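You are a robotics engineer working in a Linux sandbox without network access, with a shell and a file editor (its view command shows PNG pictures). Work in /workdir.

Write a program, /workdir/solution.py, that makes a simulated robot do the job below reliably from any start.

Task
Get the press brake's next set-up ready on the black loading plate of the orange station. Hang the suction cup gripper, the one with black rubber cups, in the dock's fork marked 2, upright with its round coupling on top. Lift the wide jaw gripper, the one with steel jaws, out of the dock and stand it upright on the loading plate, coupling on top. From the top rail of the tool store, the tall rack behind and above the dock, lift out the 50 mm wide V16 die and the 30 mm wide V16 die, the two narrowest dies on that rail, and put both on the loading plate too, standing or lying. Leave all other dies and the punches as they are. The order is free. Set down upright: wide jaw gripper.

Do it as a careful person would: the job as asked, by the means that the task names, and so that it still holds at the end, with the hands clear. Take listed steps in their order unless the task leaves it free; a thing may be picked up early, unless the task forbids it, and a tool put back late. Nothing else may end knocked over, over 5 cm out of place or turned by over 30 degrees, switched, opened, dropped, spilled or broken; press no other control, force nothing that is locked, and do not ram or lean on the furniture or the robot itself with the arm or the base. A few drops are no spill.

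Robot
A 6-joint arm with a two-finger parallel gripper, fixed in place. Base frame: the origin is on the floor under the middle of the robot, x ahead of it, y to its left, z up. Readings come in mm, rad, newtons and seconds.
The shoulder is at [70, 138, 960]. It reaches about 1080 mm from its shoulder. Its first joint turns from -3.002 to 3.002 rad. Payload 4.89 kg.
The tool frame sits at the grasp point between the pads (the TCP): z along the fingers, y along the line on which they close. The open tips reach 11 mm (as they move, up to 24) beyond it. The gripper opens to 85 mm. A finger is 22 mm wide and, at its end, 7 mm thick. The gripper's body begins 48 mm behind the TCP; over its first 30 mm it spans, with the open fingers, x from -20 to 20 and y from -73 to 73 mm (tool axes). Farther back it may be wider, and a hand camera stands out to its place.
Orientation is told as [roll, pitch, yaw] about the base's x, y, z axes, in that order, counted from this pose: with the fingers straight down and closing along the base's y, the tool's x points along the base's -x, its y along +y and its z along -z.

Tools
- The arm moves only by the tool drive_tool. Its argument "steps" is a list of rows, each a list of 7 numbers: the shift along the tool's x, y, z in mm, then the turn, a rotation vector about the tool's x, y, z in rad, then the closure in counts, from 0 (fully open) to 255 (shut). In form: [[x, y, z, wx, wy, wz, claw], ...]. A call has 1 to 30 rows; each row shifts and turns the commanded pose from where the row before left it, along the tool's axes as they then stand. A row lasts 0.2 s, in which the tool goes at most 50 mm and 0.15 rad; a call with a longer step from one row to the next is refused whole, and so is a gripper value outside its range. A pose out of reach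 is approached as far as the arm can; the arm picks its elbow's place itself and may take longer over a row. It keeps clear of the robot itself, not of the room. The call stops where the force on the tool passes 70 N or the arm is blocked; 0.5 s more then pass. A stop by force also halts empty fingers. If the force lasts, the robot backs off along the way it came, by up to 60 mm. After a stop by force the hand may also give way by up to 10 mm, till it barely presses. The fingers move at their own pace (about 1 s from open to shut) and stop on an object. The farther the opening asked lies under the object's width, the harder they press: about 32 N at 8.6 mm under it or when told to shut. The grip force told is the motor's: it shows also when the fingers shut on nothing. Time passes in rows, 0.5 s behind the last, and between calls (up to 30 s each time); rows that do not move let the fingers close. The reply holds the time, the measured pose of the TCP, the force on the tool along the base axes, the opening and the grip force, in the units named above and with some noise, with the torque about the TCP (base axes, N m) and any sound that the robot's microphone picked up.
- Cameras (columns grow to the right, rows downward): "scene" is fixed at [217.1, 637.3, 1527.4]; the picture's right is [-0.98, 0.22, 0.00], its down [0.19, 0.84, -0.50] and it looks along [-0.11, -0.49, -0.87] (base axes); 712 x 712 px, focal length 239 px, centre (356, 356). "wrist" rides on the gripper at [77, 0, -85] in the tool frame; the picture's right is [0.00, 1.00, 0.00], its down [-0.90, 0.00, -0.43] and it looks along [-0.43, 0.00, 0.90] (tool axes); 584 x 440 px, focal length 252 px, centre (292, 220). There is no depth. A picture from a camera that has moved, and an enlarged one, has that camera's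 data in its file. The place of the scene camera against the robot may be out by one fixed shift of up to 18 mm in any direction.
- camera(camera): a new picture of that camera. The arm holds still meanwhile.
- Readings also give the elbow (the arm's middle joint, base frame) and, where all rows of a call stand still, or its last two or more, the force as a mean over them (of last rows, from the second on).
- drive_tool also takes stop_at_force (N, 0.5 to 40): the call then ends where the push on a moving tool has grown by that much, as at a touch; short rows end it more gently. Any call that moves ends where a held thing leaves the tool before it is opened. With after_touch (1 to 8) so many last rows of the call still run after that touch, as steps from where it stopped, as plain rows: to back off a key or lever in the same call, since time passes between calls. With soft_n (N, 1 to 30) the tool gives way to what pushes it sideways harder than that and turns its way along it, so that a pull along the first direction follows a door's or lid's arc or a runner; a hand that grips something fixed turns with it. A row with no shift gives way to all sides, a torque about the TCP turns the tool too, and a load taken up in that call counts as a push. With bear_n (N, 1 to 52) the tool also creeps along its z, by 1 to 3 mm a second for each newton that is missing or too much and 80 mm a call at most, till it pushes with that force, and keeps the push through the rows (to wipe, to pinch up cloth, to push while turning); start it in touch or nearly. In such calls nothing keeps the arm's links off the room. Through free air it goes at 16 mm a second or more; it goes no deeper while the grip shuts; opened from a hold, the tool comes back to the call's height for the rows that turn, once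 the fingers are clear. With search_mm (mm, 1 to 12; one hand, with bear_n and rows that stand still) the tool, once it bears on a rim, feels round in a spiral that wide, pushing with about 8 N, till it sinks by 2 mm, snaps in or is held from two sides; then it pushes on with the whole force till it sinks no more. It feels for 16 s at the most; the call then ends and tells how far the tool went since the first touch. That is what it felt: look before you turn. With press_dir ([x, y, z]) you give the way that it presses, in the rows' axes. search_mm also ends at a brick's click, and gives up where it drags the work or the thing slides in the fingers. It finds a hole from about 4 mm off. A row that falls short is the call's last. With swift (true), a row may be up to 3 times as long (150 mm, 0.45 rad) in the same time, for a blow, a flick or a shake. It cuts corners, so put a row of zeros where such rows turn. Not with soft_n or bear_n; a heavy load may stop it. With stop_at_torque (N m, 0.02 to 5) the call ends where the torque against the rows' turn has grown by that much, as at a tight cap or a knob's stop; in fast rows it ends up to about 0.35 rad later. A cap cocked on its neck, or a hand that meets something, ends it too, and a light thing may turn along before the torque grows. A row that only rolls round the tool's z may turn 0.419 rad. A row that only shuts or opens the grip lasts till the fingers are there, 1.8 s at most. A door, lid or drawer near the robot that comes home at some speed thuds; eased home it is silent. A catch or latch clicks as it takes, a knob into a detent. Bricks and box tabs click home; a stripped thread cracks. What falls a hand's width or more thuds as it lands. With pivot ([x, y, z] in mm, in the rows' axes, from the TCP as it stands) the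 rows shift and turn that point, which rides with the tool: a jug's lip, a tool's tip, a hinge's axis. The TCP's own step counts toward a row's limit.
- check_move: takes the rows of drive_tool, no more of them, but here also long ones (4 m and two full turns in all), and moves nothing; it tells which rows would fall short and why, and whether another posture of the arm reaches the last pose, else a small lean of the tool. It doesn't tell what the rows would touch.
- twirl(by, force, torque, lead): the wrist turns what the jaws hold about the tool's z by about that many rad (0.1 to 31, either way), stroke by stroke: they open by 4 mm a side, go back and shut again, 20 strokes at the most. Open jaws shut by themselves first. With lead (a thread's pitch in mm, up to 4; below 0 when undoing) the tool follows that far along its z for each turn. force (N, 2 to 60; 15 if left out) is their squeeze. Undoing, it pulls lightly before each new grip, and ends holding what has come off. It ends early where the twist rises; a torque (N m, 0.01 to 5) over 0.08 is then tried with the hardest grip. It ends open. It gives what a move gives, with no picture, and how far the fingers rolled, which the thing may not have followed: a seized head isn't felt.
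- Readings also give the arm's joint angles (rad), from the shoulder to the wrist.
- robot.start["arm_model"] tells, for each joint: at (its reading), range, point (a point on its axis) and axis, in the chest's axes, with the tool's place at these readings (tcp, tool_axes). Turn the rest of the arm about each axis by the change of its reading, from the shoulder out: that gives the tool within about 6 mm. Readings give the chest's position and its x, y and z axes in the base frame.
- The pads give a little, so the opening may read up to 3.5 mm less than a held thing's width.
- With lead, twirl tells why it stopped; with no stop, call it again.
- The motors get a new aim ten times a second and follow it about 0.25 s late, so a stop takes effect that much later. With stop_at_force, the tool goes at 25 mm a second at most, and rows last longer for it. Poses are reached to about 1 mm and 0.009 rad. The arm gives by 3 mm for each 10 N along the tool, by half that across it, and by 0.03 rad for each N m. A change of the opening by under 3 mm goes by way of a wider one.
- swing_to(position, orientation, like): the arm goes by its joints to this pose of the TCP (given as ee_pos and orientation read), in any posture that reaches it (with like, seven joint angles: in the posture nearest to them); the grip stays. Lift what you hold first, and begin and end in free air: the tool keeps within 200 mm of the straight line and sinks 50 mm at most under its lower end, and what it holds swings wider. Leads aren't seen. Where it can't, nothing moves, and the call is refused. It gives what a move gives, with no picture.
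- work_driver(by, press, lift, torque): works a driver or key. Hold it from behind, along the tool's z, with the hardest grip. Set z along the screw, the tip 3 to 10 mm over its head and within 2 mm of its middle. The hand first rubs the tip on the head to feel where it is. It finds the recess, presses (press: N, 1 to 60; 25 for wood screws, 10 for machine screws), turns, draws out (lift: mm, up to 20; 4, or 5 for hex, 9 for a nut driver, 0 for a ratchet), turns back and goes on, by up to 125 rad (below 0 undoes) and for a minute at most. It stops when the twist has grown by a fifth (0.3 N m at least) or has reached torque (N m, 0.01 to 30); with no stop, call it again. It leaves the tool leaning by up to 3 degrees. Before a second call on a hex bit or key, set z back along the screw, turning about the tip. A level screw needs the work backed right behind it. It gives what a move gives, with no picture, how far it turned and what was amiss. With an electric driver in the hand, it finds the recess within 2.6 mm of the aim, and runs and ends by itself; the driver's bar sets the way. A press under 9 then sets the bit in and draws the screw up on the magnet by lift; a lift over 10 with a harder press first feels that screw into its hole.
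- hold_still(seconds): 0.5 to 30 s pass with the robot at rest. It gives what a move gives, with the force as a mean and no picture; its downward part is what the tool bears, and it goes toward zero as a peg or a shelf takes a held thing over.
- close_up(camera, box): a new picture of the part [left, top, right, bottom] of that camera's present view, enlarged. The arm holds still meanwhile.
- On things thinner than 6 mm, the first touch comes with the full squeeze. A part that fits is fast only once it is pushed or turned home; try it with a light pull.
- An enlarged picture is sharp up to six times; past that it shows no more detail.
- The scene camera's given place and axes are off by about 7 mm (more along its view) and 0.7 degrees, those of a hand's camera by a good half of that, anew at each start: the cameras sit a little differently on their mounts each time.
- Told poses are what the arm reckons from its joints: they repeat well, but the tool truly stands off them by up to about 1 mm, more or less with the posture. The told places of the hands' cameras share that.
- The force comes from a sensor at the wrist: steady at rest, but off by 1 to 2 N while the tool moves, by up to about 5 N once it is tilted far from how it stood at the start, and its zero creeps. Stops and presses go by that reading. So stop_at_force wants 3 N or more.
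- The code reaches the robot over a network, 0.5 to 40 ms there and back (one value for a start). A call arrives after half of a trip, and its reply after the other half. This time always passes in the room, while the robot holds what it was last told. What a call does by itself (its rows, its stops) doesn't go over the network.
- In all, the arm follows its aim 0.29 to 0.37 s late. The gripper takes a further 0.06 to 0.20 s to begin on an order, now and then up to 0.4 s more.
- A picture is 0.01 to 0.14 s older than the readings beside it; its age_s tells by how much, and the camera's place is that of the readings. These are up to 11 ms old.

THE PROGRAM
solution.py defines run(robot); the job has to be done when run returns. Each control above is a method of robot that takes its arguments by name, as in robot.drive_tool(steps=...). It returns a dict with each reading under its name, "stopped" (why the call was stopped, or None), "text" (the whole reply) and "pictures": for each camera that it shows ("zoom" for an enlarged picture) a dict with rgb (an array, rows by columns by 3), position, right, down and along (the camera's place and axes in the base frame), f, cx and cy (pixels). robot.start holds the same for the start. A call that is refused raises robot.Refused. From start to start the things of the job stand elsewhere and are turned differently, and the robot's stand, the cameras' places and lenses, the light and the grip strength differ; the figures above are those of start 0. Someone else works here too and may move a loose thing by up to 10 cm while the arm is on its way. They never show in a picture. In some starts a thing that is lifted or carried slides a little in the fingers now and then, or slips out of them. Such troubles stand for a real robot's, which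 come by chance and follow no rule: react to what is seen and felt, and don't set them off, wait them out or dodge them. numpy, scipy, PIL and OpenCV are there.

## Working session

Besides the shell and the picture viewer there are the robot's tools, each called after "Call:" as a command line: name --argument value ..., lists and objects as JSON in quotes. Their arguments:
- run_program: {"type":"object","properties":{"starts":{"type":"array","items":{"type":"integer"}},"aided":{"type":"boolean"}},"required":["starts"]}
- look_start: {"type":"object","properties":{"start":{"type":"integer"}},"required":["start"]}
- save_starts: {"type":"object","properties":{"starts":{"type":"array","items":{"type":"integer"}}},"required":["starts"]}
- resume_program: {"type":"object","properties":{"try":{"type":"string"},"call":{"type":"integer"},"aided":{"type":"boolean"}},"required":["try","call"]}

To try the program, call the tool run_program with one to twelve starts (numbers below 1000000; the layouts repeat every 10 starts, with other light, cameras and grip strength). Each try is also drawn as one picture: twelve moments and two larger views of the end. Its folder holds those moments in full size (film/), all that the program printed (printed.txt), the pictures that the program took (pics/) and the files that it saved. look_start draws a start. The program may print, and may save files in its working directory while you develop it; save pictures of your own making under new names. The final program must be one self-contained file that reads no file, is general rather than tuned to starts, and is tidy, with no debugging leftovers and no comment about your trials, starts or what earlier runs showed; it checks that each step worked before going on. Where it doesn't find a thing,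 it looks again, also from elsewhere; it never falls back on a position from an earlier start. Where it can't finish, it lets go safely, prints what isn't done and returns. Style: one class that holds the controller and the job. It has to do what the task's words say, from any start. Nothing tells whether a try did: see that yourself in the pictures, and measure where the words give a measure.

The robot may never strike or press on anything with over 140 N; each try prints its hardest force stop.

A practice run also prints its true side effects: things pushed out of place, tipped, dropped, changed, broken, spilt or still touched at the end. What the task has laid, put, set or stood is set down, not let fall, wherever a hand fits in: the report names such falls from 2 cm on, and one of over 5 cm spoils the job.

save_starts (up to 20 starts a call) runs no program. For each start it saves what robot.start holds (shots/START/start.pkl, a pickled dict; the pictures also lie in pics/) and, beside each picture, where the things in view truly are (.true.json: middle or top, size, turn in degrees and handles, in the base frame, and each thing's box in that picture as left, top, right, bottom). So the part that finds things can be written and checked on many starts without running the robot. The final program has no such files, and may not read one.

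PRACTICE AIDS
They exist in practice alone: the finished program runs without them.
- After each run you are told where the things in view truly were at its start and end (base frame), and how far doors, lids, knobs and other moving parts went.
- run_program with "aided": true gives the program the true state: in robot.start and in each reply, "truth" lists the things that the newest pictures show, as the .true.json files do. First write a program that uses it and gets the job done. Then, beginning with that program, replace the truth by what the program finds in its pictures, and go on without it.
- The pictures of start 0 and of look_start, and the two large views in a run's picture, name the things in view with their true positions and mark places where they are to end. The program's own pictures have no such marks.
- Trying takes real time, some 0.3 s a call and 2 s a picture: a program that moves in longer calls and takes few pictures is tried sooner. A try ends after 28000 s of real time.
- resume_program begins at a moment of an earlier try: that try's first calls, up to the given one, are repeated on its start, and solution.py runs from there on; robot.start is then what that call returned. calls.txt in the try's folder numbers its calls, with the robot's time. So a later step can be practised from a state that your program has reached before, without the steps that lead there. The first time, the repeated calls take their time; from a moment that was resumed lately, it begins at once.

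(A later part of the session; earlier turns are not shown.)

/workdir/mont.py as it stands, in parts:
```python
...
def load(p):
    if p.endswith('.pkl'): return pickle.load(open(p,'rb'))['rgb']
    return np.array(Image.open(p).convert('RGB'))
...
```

View /workdir/runs/064_start93/film.png

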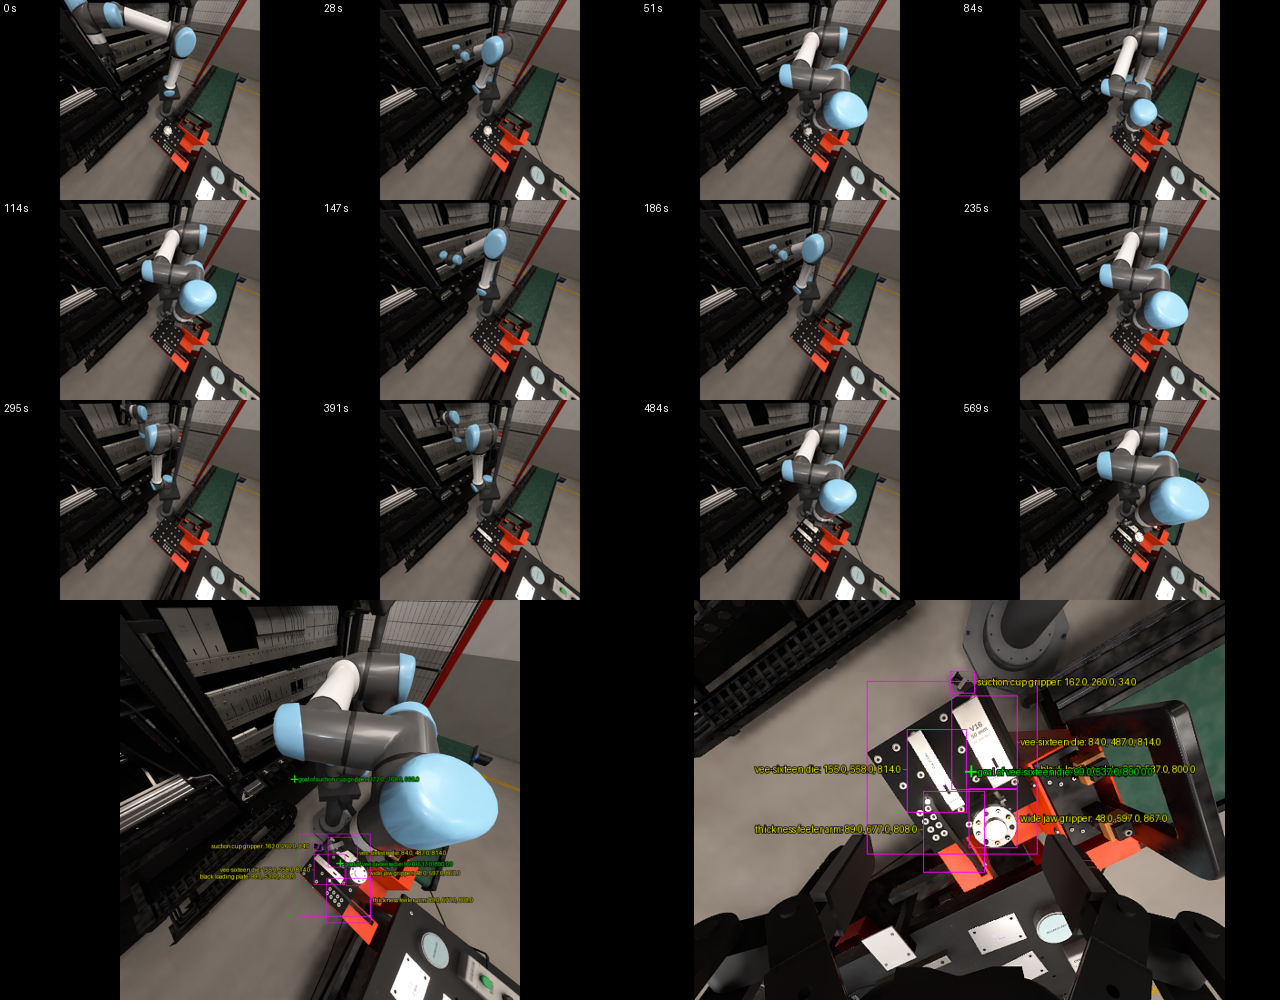

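```bash
cd /workdir && ls runs/064_start93 runs/064_start93/pics | head -80; head -c 9000 runs/064_start93/calls.txt
```

```text
runs/064_start93:
calls.txt
film
film.png
pics
printed.txt
solution.py

runs/064_start93/pics:
000_scene.json
000_scene.png
000_wrist.json
000_wrist.png
003_zoom.json
003_zoom.png
007_zoom.json
007_zoom.png
011_zoom.json
011_zoom.png
014_zoom.json
014_zoom.png
018_zoom.json
018_zoom.png
023_zoom.json
023_zoom.png
026_zoom.json
026_zoom.png
034_zoom.json
034_zoom.png
038_zoom.json
038_zoom.png
041_zoom.json
041_zoom.png
047_zoom.json
047_zoom.png
052_zoom.json
052_zoom.png
056_zoom.json
056_zoom.png
060_zoom.json
060_zoom.png
063_zoom.json
063_zoom.png
067_zoom.json
067_zoom.png
070_zoom.json
070_zoom.png
074_zoom.json
074_zoom.png
081_zoom.json
081_zoom.png
084_zoom.json
084_zoom.png
088_zoom.json
088_zoom.png
093_zoom.json
093_zoom.png
096_zoom.json
096_zoom.png
100_zoom.json
100_zoom.png
103_zoom.json
103_zoom.png
107_zoom.json
107_zoom.png
110_zoom.json
110_zoom.png
117_zoom.json
117_zoom.png
122_zoom.json
122_zoom.png
126_zoom.json
126_zoom.png
131_zoom.json
131_zoom.png
134_zoom.json
134_zoom.png
137_zoom.json
137_zoom.png
141_zoom.json
1 0.7 s check_move
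2 4.9 s drive_tool
3 5.0 s close_up
4 5.3 s check_move
5 8.9 s drive_tool
6 8.9 s close_up
7 9.2 s check_move
8 12.3 s drive_tool
9 12.3 s close_up
10 12.6 s check_move
11 16.9 s drive_tool
12 16.9 s close_up
13 17.2 s check_move
14 20.5 s drive_tool
15 20.5 s close_up
16 20.9 s check_move
17 27.6 s drive_tool
18 28.4 s drive_tool
19 28.4 s close_up
20 28.4 s check_move
21 32.5 s drive_tool
22 32.5 s close_up
23 32.6 s check_move
24 32.6 s check_move
25 32.6 s check_move
26 34.4 s drive_tool
27 34.4 s check_move
28 36.7 s drive_tool
29 36.7 s close_up
30 36.7 s check_move
31 39.6 s drive_tool
32 39.6 s close_up
33 39.6 s check_move
34 43.0 s drive_tool
35 43.0 s close_up
36 44.9 s drive_tool
37 45.0 s check_move
38 51.0 s drive_tool
39 51.0 s close_up
40 53.3 s drive_tool
41 54.5 s drive_tool
42 56.2 s drive_tool
43 56.2 s close_up
44 58.0 s drive_tool
45 58.1 s check_move
46 59.9 s drive_tool
47 59.9 s close_up
48 60.0 s check_move
49 63.0 s drive_tool
50 63.0 s close_up
51 63.1 s check_move
52 67.4 s drive_tool
53 67.4 s close_up
54 67.5 s check_move
55 70.9 s drive_tool
56 70.9 s close_up
57 72.3 s check_move
58 75.8 s drive_tool
59 75.8 s close_up
60 77.1 s check_move
61 81.8 s drive_tool
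62 81.8 s close_up
63 84.3 s drive_tool
64 85.5 s drive_tool
65 85.5 s check_move
66 92.1 s drive_tool
67 92.2 s close_up
68 92.2 s check_move
69 95.0 s drive_tool
70 95.0 s close_up
71 95.1 s check_move
72 98.5 s drive_tool
73 98.5 s close_up
74 100.4 s drive_tool
75 100.4 s check_move
76 106.4 s drive_tool
77 106.4 s close_up
78 106.5 s check_move
79 109.5 s drive_tool
80 109.5 s close_up
81 109.6 s check_move
82 113.8 s drive_tool
83 113.8 s close_up
84 113.9 s check_move
85 117.3 s drive_tool
86 117.3 s close_up
87 118.4 s check_move
88 121.8 s drive_tool
89 121.8 s close_up
90 122.9 s check_move
91 127.5 s drive_tool
92 127.5 s close_up
93 129.8 s drive_tool
94 131.0 s drive_tool
95 131.0 s check_move
96 137.7 s drive_tool
97 137.7 s close_up
98 137.7 s check_move
99 140.6 s drive_tool
100 141.8 s drive_tool
101 143.4 s drive_tool
102 143.4 s close_up
103 143.5 s check_move
104 146.9 s drive_tool
105 146.9 s close_up
106 148.8 s drive_tool
107 148.8 s check_move
108 154.8 s drive_tool
109 154.8 s close_up
110 154.9 s check_move
111 158.0 s drive_tool
112 158.0 s close_up
113 158.1 s check_move
114 162.3 s drive_tool
115 162.3 s close_up
116 162.4 s check_move
117 165.8 s drive_tool
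118 165.8 s close_up
119 166.9 s check_move
120 170.3 s drive_tool
121 170.3 s close_up
122 171.4 s check_move
123 176.0 s drive_tool
124 176.0 s close_up
125 178.3 s drive_tool
126 179.6 s drive_tool
127 179.6 s check_move
128 186.2 s drive_tool
129 186.2 s close_up
130 186.2 s check_move
131 189.1 s drive_tool
132 190.3 s drive_tool
133 191.9 s drive_tool
134 191.9 s close_up
135 192.0 s check_move
136 195.4 s drive_tool
137 195.4 s close_up
138 197.3 s drive_tool
139 197.3 s check_move
140 203.3 s drive_tool
141 204.5 s drive_tool
142 206.2 s drive_tool
143 206.2 s close_up
144 206.2 s check_move
145 209.3 s drive_tool
146 209.3 s close_up
147 209.3 s check_move
148 213.6 s drive_tool
149 213.6 s close_up
150 213.7 s check_move
151 217.1 s drive_tool
152 217.1 s close_up
153 218.3 s check_move
154 221.7 s drive_tool
155 221.7 s close_up
156 222.9 s check_move
157 227.5 s drive_tool
158 227.5 s close_up
159 229.9 s drive_tool
160 231.1 s drive_tool
161 231.1 s check_move
162 234.8 s drive_tool
163 234.8 s close_up
164 234.8 s check_move
165 237.9 s drive_tool
166 237.9 s close_up
167 238.0 s check_move
168 242.2 s drive_tool
169 242.2 s close_up
170 242.3 s check_move
171 245.7 s drive_tool
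172 245.7 s close_up
173 246.9 s check_move
174 250.3 s drive_tool
175 250.3 s close_up
176 251.5 s check_move
177 256.2 s drive_tool
178 256.2 s close_up
179 257.3 s check_move
180 260.1 s drive_tool
181 260.2 s close_up
182 260.6 s check_move
183 264.0 s drive_tool
184 264.0 s close_up
185 266.1 s drive_tool
186 271.9 s drive_tool
187 273.1 s drive_tool
188 274.8 s drive_tool
189 274.8 s check_move
190 278.8 s drive_tool
191 278.8 s close_up
192 278.8 s check_move
193 278.9 s check_move
194 280.7 s drive_tool
195 282.7 s drive_tool
196 285.5 s drive_tool
197 287.2 s drive_tool
198 287.2 s check_move
199 287.2 s check_move
200 293.2 s drive_tool
201 295.4 s drive_tool
202 299.9 s drive_tool
203 303.7 s drive_tool
204 310.3 s drive_tool
205 313.8 s drive_tool
206 318.8 s drive_tool
207 321.4 s drive_tool
208 328.0 s drive_tool
209 332.1 s drive_tool
210 333.7 s drive_tool
211 335.9 s drive_tool
212 338.1 s drive_tool
213 340.4 s drive_tool
214 340.4 s check_move
215 346.6 s drive_tool
216 346.6 s close_up
217 347.0 s check_move
218 350.5 s drive_tool
219 350.5 s close_up
220 352.4 s drive_tool
221 358.2 s drive_tool
222 359.4 s drive_tool
223 361.0 s drive_tool
224 361.0 s check_move
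225 365.1 s drive_tool
226 365.1 s close_up
227 365.1 s check_move
228 365.1 s check_move
229 365.1 s check_move
230 365.1 s check_move
231 366.6 s drive_tool
232 368.4 s drive_tool
233 370.4 s drive_tool
234 376.7 s drive_tool
235 379.9 s drive_tool
236 386.5 s drive_tool
237 388.1 s drive_tool
238 389.6 s drive_tool
239 391.2 s drive_tool
240 393.2 s drive_tool
241 393.2 s check_move
242 395.1 s drive_tool
243 395.1 s close_up
244 395.1 s check_move
245 395.1 s check_move
246 396.8 s drive_tool
247 398.8 s drive_tool
248 401.6 s drive_tool
249 403.2 s drive_tool
250 403.3 s check_move
251 403.3 s check_move
252 409.9 s drive_tool
253 410.9 s drive_tool
254 413.5 s drive_tool
255 414.7 s drive_tool
256 416.4 s drive_tool
257 420.4 s drive_tool
258 424.2 s drive_tool
259 430.9 s drive_tool
260 434.3 s drive_tool
261 435.5 s drive_tool
262 437.1 s drive_tool
263 442.2 s drive_tool
264 444.8 s drive_tool
265 451.4 s drive_tool
266 455.4 s drive_tool
267 456.8 s drive_tool
268 459.0 s drive_tool
269 461.2 s drive_tool
270 462.9 s drive_tool
271 462.9 s check_move
272 469.1 s drive_tool
273 469.1 s close_up
274 471.2 s drive_tool
275 471.2 s check_move
276 473.6 s drive_tool
277 474.9 s drive_tool
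278 476.5 s drive_tool
279 476.5 s close_up
280 476.6 s check_move
281 479.6 s drive_tool
282 479.6 s close_up
283 479.7 s check_move
284 483.9 s drive_tool
285 483.9 s close_up
286 484.0 s check_move
287 489.4 s drive_tool
288 490.6 s drive_tool
289 490.6 s close_up
290 492.7 s drive_tool
291 494.1 s drive_tool
292 495.8 s drive_tool
293 495.8 s close_up
294 497.4 s drive_tool
295 499.2 s drive_tool
296 500.9 s drive_tool
297 502.1 s drive_tool
298 504.3 s drive_tool
299 505.7 s drive_tool
300 507.0 s drive_tool
301 508.4 s drive_tool
302 510.3 s drive_tool
303 511.5 s drive_tool
304 513.1 s drive_tool
305 513.1 s close_up
306 514.8 s drive_tool
307 517.2 s drive_tool
308 519.0 s drive_tool
309 520.3 s drive_tool
310 524.1 s drive_tool
311 526.1 s drive_tool
312 528.8 s drive_tool
313 535.0 s drive_tool
314 538.2 s drive_tool
315 538.2 s close_up
316 540.2 s drive_tool
317 541.4 s drive_tool
318 543.0 s drive_tool
319 545.1 s drive_tool
320 547.5 s drive_tool
321 549.0 s drive_tool
322 550.6 s drive_tool
323 553.0 s drive_tool
324 554.9 s drive_tool
325 554.9 s check_move
326 557.3 s drive_tool
327 558.5 s drive_tool
328 560.1 s drive_tool
329 560.2 s close_up
330 560.2 s check_move
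331 562.6 s drive_tool
332 562.7 s close_up
333 564.6 s drive_tool
334 564.6 s check_move
335 567.0 s drive_tool
336 567.1 s close_up
337 568.7 s drive_tool
```

```bash
cd /workdir && cat > v/p.py <<'EOF'
import sys,json,glob,numpy as np
from PIL import Image,ImageDraw
d=sys.argv[1];cols=int(sys.argv[2]);ims=[]
for n in sys.argv[3:]:
    f=glob.glob(f'{d}/pics/{int(n):03d}_*.png')[0]
    im=Image.open(f).convert('RGB');im.thumbnail((420,420));ImageDraw.Draw(im).text((3,3),n,fill=(255,255,0));ims.append(im)
    j=json.load(open(f[:-3]+'json'));print(n,{k:(np.round(v,2).tolist() if not isinstance(v,str) else v) for k,v in j.items() if k in('position','along','age_s')})
o=Image.new('RGB',(420*cols,420*((len(ims)+cols-1)//cols)))
for i,im in enumerate(ims):o.paste(im,(420*(i%cols),420*(i//cols)))
o.save('v/a.png')
EOF
python v/p.py runs/064_start93 3 34 38 41 47 52 56; ls runs/064_start93/film
```

```text
34 {'position': [300.3, -202.7, 1078.4], 'along': [0.24, 0.11, -0.96], 'age_s': 0.02}
38 {'position': [277.5, -123.7, 1070.1], 'along': [0.31, -0.15, -0.94], 'age_s': 0.02}
41 {'position': [370.6, -169.8, 1089.0], 'along': [0.01, 0.0, -1.0], 'age_s': 0.02}
47 {'position': [137.7, 476.9, 1209.9], 'along': [-0.07, 0.26, -0.96], 'age_s': 0.05}
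52 {'position': [153.6, 467.7, 1064.3], 'along': [-0.11, 0.42, -0.9], 'age_s': 0.03}
56 {'position': [137.2, 477.2, 1209.8], 'along': [-0.07, 0.26, -0.96], 'age_s': 0.04}
00_0s.png
01_28s.png
02_51s.png
03_84s.png
04_114s.png
05_147s.png
06_186s.png
07_235s.png
08_295s.png
09_391s.png
10_484s.png
11_569s.png
```

View /workdir/v/a.png

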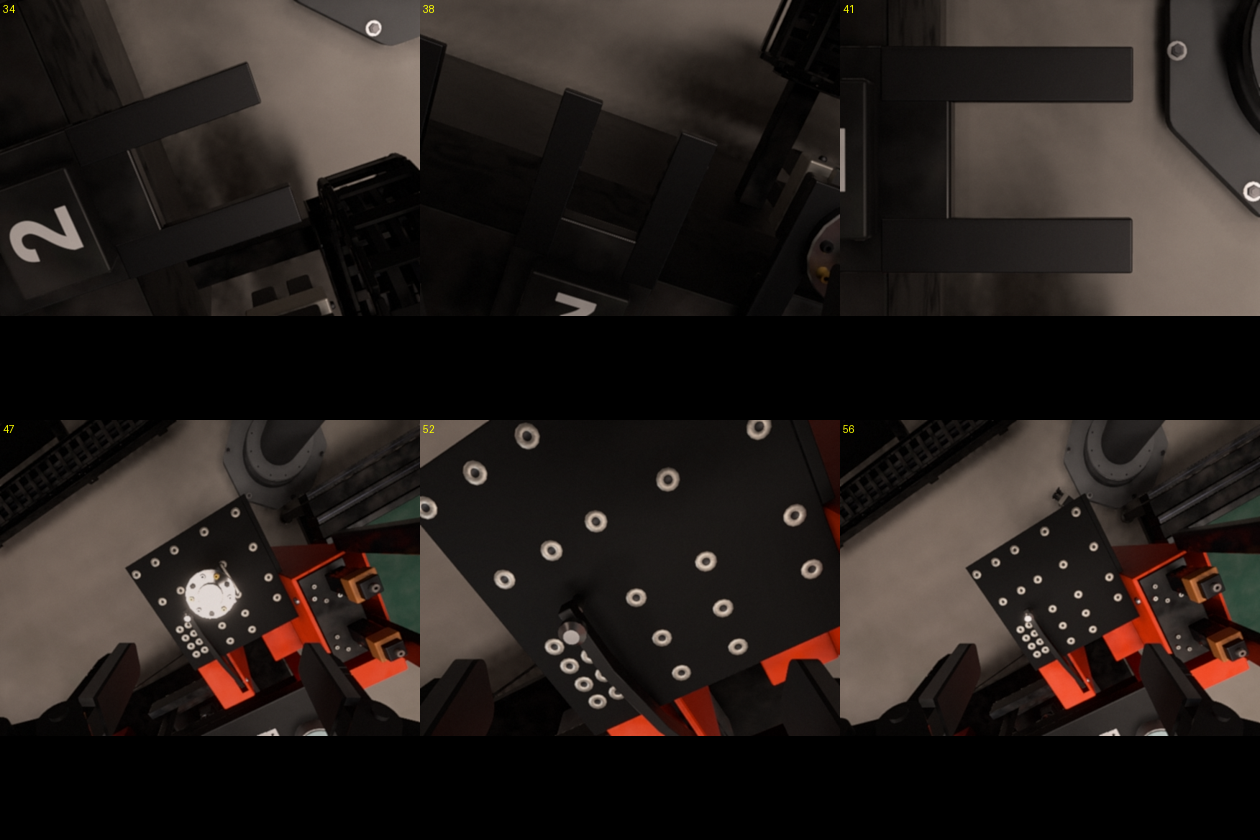

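View /workdir/runs/064_start95/film.png

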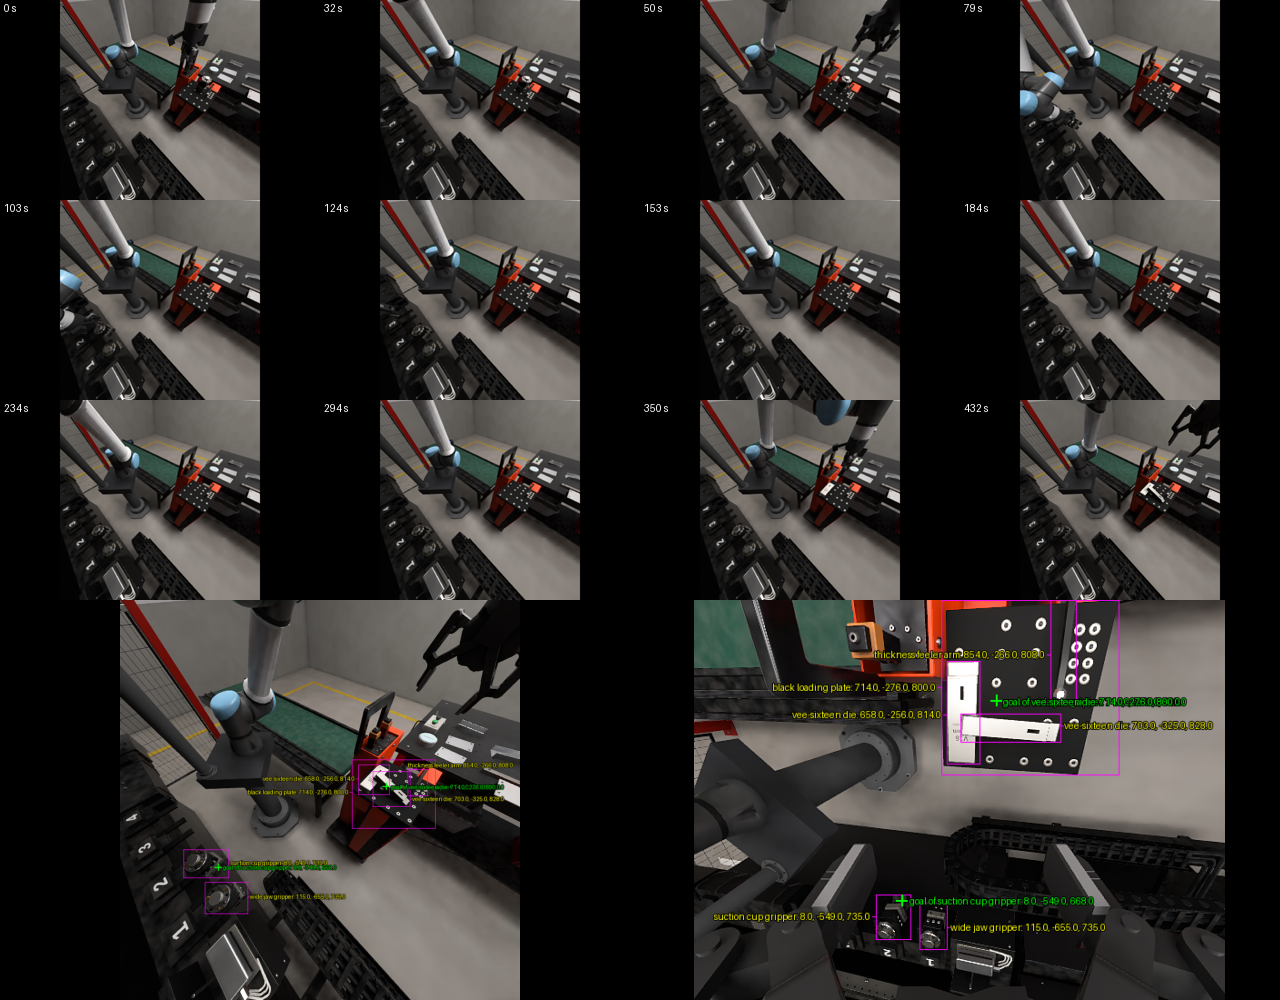

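```bash
cd /workdir && ls runs/064_start95/pics | grep png | tr '\n' ' '; sed -n 95,268p runs/064_start95/calls.txt | awk '{printf "%s:%s:%s ", $1,$2,substr($4,1,5)}'; echo; cat dev/tail.py; cat mkres.py
```

```text
000_scene.png 000_wrist.png 004_zoom.png 008_zoom.png 011_zoom.png 015_zoom.png 018_zoom.png 023_zoom.png 027_zoom.png 036_zoom.png 040_zoom.png 043_zoom.png 049_zoom.png 054_zoom.png 065_zoom.png 072_zoom.png 086_zoom.png 103_zoom.png 110_zoom.png 114_zoom.png 124_zoom.png 152_zoom.png 177_zoom.png 202_zoom.png 225_zoom.png 259_zoom.png 263_zoom.png 272_zoom.png 95:138.3:check 96:140.0:drive 97:145.2:drive 98:146.4:drive 99:148.1:drive 100:148.1:check 101:148.2:check 102:152.6:drive 103:152.6:close 104:152.7:check 105:152.7:check 106:152.8:check 107:152.8:check 108:152.9:check 109:152.9:check 110:152.9:check 111:153.0:check 112:153.0:check 113:155.2:drive 114:157.3:drive 115:159.3:drive 116:164.8:drive 117:167.8:drive 118:174.4:drive 119:175.7:drive 120:177.1:drive 121:179.2:drive 122:180.4:drive 123:182.0:drive 124:182.1:check 125:182.1:check 126:184.0:drive 127:184.0:close 128:184.1:check 129:184.1:check 130:184.2:check 131:184.2:check 132:184.2:check 133:184.3:check 134:184.3:check 135:184.4:check 136:184.4:check 137:184.5:check 138:185.7:drive 139:187.8:drive 140:189.8:drive 141:195.2:drive 142:198.3:drive 143:202.1:drive 144:203.6:drive 145:205.2:drive 146:207.2:drive 147:207.3:check 148:207.3:check 149:209.4:drive 150:209.4:close 151:209.4:check 152:209.5:check 153:209.5:check 154:209.6:check 155:209.6:check 156:209.7:check 157:209.7:check 158:211.7:drive 159:213.6:drive 160:215.6:drive 161:221.2:drive 162:224.3:drive 163:230.9:drive 164:234.4:drive 165:235.8:drive 166:237.2:drive 167:239.3:drive 168:240.5:drive 169:242.2:drive 170:242.2:check 171:242.2:check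 172:244.1:drive 173:244.1:close 174:244.2:check 175:244.2:check 176:244.2:check 177:244.3:check 178:244.3:check 179:244.4:check 180:244.4:check 181:244.4:check 182:246.3:drive 183:248.3:drive 184:250.4:drive 185:255.8:drive 186:258.8:drive 187:263.1:drive 188:264.5:drive 189:266.2:drive 190:268.2:drive 191:268.2:check 192:268.3:check 193:270.1:drive 194:270.1:close 195:270.2:check 196:270.2:check 197:270.3:check 198:270.3:check 199:272.6:drive 200:274.6:drive 201:277.4:drive 202:279.1:drive 203:283.0:drive 204:285.4:drive 205:286.6:drive 206:288.3:drive 207:294.1:drive 208:298.0:drive 209:304.6:drive 210:307.5:drive 211:308.8:drive 212:310.4:drive 213:316.6:drive 214:319.3:drive 215:325.9:drive 216:330.0:drive 217:333.0:drive 218:335.2:drive 219:335.2:check 220:337.5:drive 221:339.3:drive 222:339.4:check 223:345.6:drive 224:345.6:close 225:346.1:check 226:349.5:drive 227:349.6:close 228:349.9:check 229:351.5:drive 230:356.7:drive 231:358.0:drive 232:359.6:drive 233:359.6:check 234:359.7:check 235:364.1:drive 236:364.2:close 237:364.2:check 238:364.3:check 239:364.3:check 240:366.2:drive 241:368.2:drive 242:371.2:drive 243:372.8:drive 244:375.9:drive 245:378.1:drive 246:384.1:drive 247:388.2:drive 248:395.0:drive 249:397.1:drive 250:402.8:drive 251:404.0:drive 252:408.0:drive 253:410.6:drive 254:412.0:drive 255:413.4:drive 256:414.8:drive 257:416.2:drive 258:417.6:drive 259:419.0:drive 260:420.4:drive 261:421.7:drive 262:423.1:drive 263:424.5:drive 264:425.9:drive 265:427.3:drive 266:428.7:drive 267:430.1:drive 268:432.1:drive 


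# ---- development wrapper
import pickle, traceback, time, builtins
LOG=open('log.txt','w')
def log(*a): builtins.print(*a,file=LOG,flush=True)
np.set_printoptions(suppress=True, linewidth=200, precision=2)
class Dev(SetupJob):
    n = 0
    def note(self, *what):
        log('   ', *[np.round(w, 2) if isinstance(w, (float, np.floating, np.ndarray)) else w for w in what])
    def keep(self, v):
        Dev.n += 1
        d = dict(v, origin=self.origin, cell=self.axes, mount=self.mount, tcp=self.position, tool=self.tool, width=self.reading['gripper_width'])
        pickle.dump(d, open('v%03d.pkl' % Dev.n, 'wb')); log('  pic', Dev.n, v['camera'], round(v['f']))
        return v
    def look(self, *a): return self.keep(super().look(*a))
    def close_up(self, *a): return self.keep(super().close_up(*a))
    def follow(self, poses, **o):
        import inspect
        try: st = super().follow(poses, **o)
        except RuntimeError:
            log('SLIP', self.reading['clock'], self.position.round(), self.reading['stopped']); print('slip at', self.position.round()); raise
        r = self.reading
        who = '/'.join(f.function for f in inspect.stack()[1:4] if f.function not in ('glide',))
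        log('%6.1f %-42s' % (r['clock'], who), self.position.round(1), 'e', (self.axes.T @ (self.measured_pose()[0] - self.aim[0])).round(1), 'F', (self.axes.T @ r['contact_force']).round(1), 'T', (self.axes.T @ r['wrist_torque']).round(2), 'w', r['gripper_width'], r['grip_force'], (r['stopped'] or '')[:110], r.get('heard', ''))
        if 'left the tool' in (r['stopped'] or '') or r.get('heard'): print(r['clock'], who, self.position.round(), r['stopped'], r.get('heard'))
        return st
def run(robot):
    job = Dev(robot)
    try:
        job.run()
    except Exception:
        print(traceback.format_exc()[-600:]); print(job.reading['text'][:300])
        robot.hold_still(seconds=2); job.look(); job.look('scene')
def held(job, word='sixteen'):
    r = job.robot.camera(camera='wrist'); job.keep(job.make_view(r['pictures']['wrist'], 'wrist'))
    p, R = job.measured_pose()
    for t in r.get('truth', []):
        if word in t['name'] and 'centre' in t and np.linalg.norm(t['centre'] - p) < 50:
            print('   HELD', t['name'], t['size'], 'in tool', (R.T @ (t['centre'] - p)).round(1), 'yaw', t['yaw'], 'tilt', t['tilt'], {k: v for k, v in t.items() if k not in ('name', 'size', 'centre', 'yaw', 'tilt', 'box')})
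"""mkres.py RUN VNUM script : builds solution.py for a resume experiment"""
import sys,pickle,json,numpy as np
run,v,script=sys.argv[1:4]
d=pickle.load(open(f'runs/{run}/v{int(v):03d}.pkl','rb'))
L=json.load(open(f'runs/{run}/pics/000_wrist.json'))
tool=d['cell']@d['tool']; tcp=d['origin']+d['cell']@d['tcp']
state=dict(origin=d['origin'].tolist(),axes=d['cell'].tolist(),mount=d['mount'].tolist(),f=L['f'],cx=L['cx'],cy=L['cy'])
src=open('dev/core.py').read()+open('dev/tail.py').read()+f'''
STATE={state!r}
def resumed(robot,claw):
    j=Dev.__new__(Dev); j.robot=robot; j.reading=robot.start
    pic=robot.camera(camera='wrist')['pictures']['wrist']
    class R: pass
    r=R(); r.start=dict(robot.start,pictures=dict(wrist=pic))
    SetupJob.__init__(j,r); j.robot=robot
    j.origin,j.axes,j.mount=[np.array(STATE[k]) for k in ('origin','axes','mount')]
    j.claw=claw; j.seat=LABEL+LABEL_TO_SEAT
    return j
'''+open(script).read()+'''
def run(robot):
    try:
        experiment(robot)
    except Exception:
        print(traceback.format_exc())
'''
open('solution.py','w').write(src)
```

```bash
cd /workdir && cat dev/core.py dev/tail.py > solution.py
```

```text
(no output)
```

Call:
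run_program --starts '[95,93]' --aided true

```text
start 95: the program ran to its end; ended at 514 s after 315 calls; force stops 0; side effects: none; picture: runs/065_start95/film.png
truly, at the start (base frame, mm): suction cup gripper middle [766.0, -258.0, 867.0], turned 123.0 degrees; second gripper fork top [8.0, -549.0, 668.0], turned 135.0 degrees; wide jaw gripper middle [115.0, -655.0, 735.0], turned 135.0 degrees; black loading plate top [714.0, -276.0, 800.0], turned 135.0 degrees; thickness feeler arm middle [854.0, -266.0, 808.0], turned to -0.0 degrees (shut 0.0, open 40.0)
truly, at the end (base frame, mm): suction cup gripper middle [8.0, -549.0, 735.0], turned 60.0 degrees; second gripper fork top [8.0, -549.0, 668.0], turned 135.0 degrees; wide jaw gripper middle [777.0, -224.0, 867.0], turned -135.0 degrees; black loading plate top [714.0, -276.0, 800.0], turned 135.0 degrees; vee-sixteen die middle [661.0, -256.0, 814.0], turned 136.0 degrees; vee-sixteen die middle [730.0, -329.0, 814.0], turned 137.0 degrees; thickness feeler arm middle [854.0, -266.0, 808.0], turned to -0.0 degrees (shut 0.0, open 40.0)
truly, parts that move: thickness feeler arm turns from 0 (shut) to 40 (open) degrees: -0 at the start, -0 to -0 on the way, -0 at the end
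The set-up is ready.

start 93: the program ran to its end; ended at 468 s after 258 calls; force stops 0; side effects: none; picture: runs/065_start93/film.png
truly, at the start (base frame, mm): suction cup gripper middle [132.0, 542.0, 867.0], turned -132.0 degrees; second gripper fork top [372.0, -168.0, 668.0], turned -135.0 degrees; wide jaw gripper middle [479.0, -62.0, 735.0], turned -135.0 degrees
truly, at the end (base frame, mm): suction cup gripper middle [372.0, -169.0, 735.0], turned 172.0 degrees; second gripper fork top [372.0, -168.0, 668.0], turned -135.0 degrees; wide jaw gripper middle [47.0, 598.0, 867.0], turned -44.0 degrees; black loading plate top [99.0, 537.0, 800.0], turned -135.0 degrees; vee-sixteen die middle [84.0, 486.0, 814.0], turned -136.0 degrees; vee-sixteen die middle [154.0, 558.0, 814.0], turned -135.0 degrees; thickness feeler arm middle [89.0, 677.0, 808.0], turned to -0.0 degrees (shut 0.0, open 40.0)
truly, parts that move: thickness feeler arm turns from 0 (shut) to 40 (open) degrees: -0 at the start, -0 to -0 on the way, -0 at the end; tool lift slides from 0 (shut) to 420 (open) mm: -0 at the start, -0 to -0 on the way, -0 at the end
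The set-up is ready.
```

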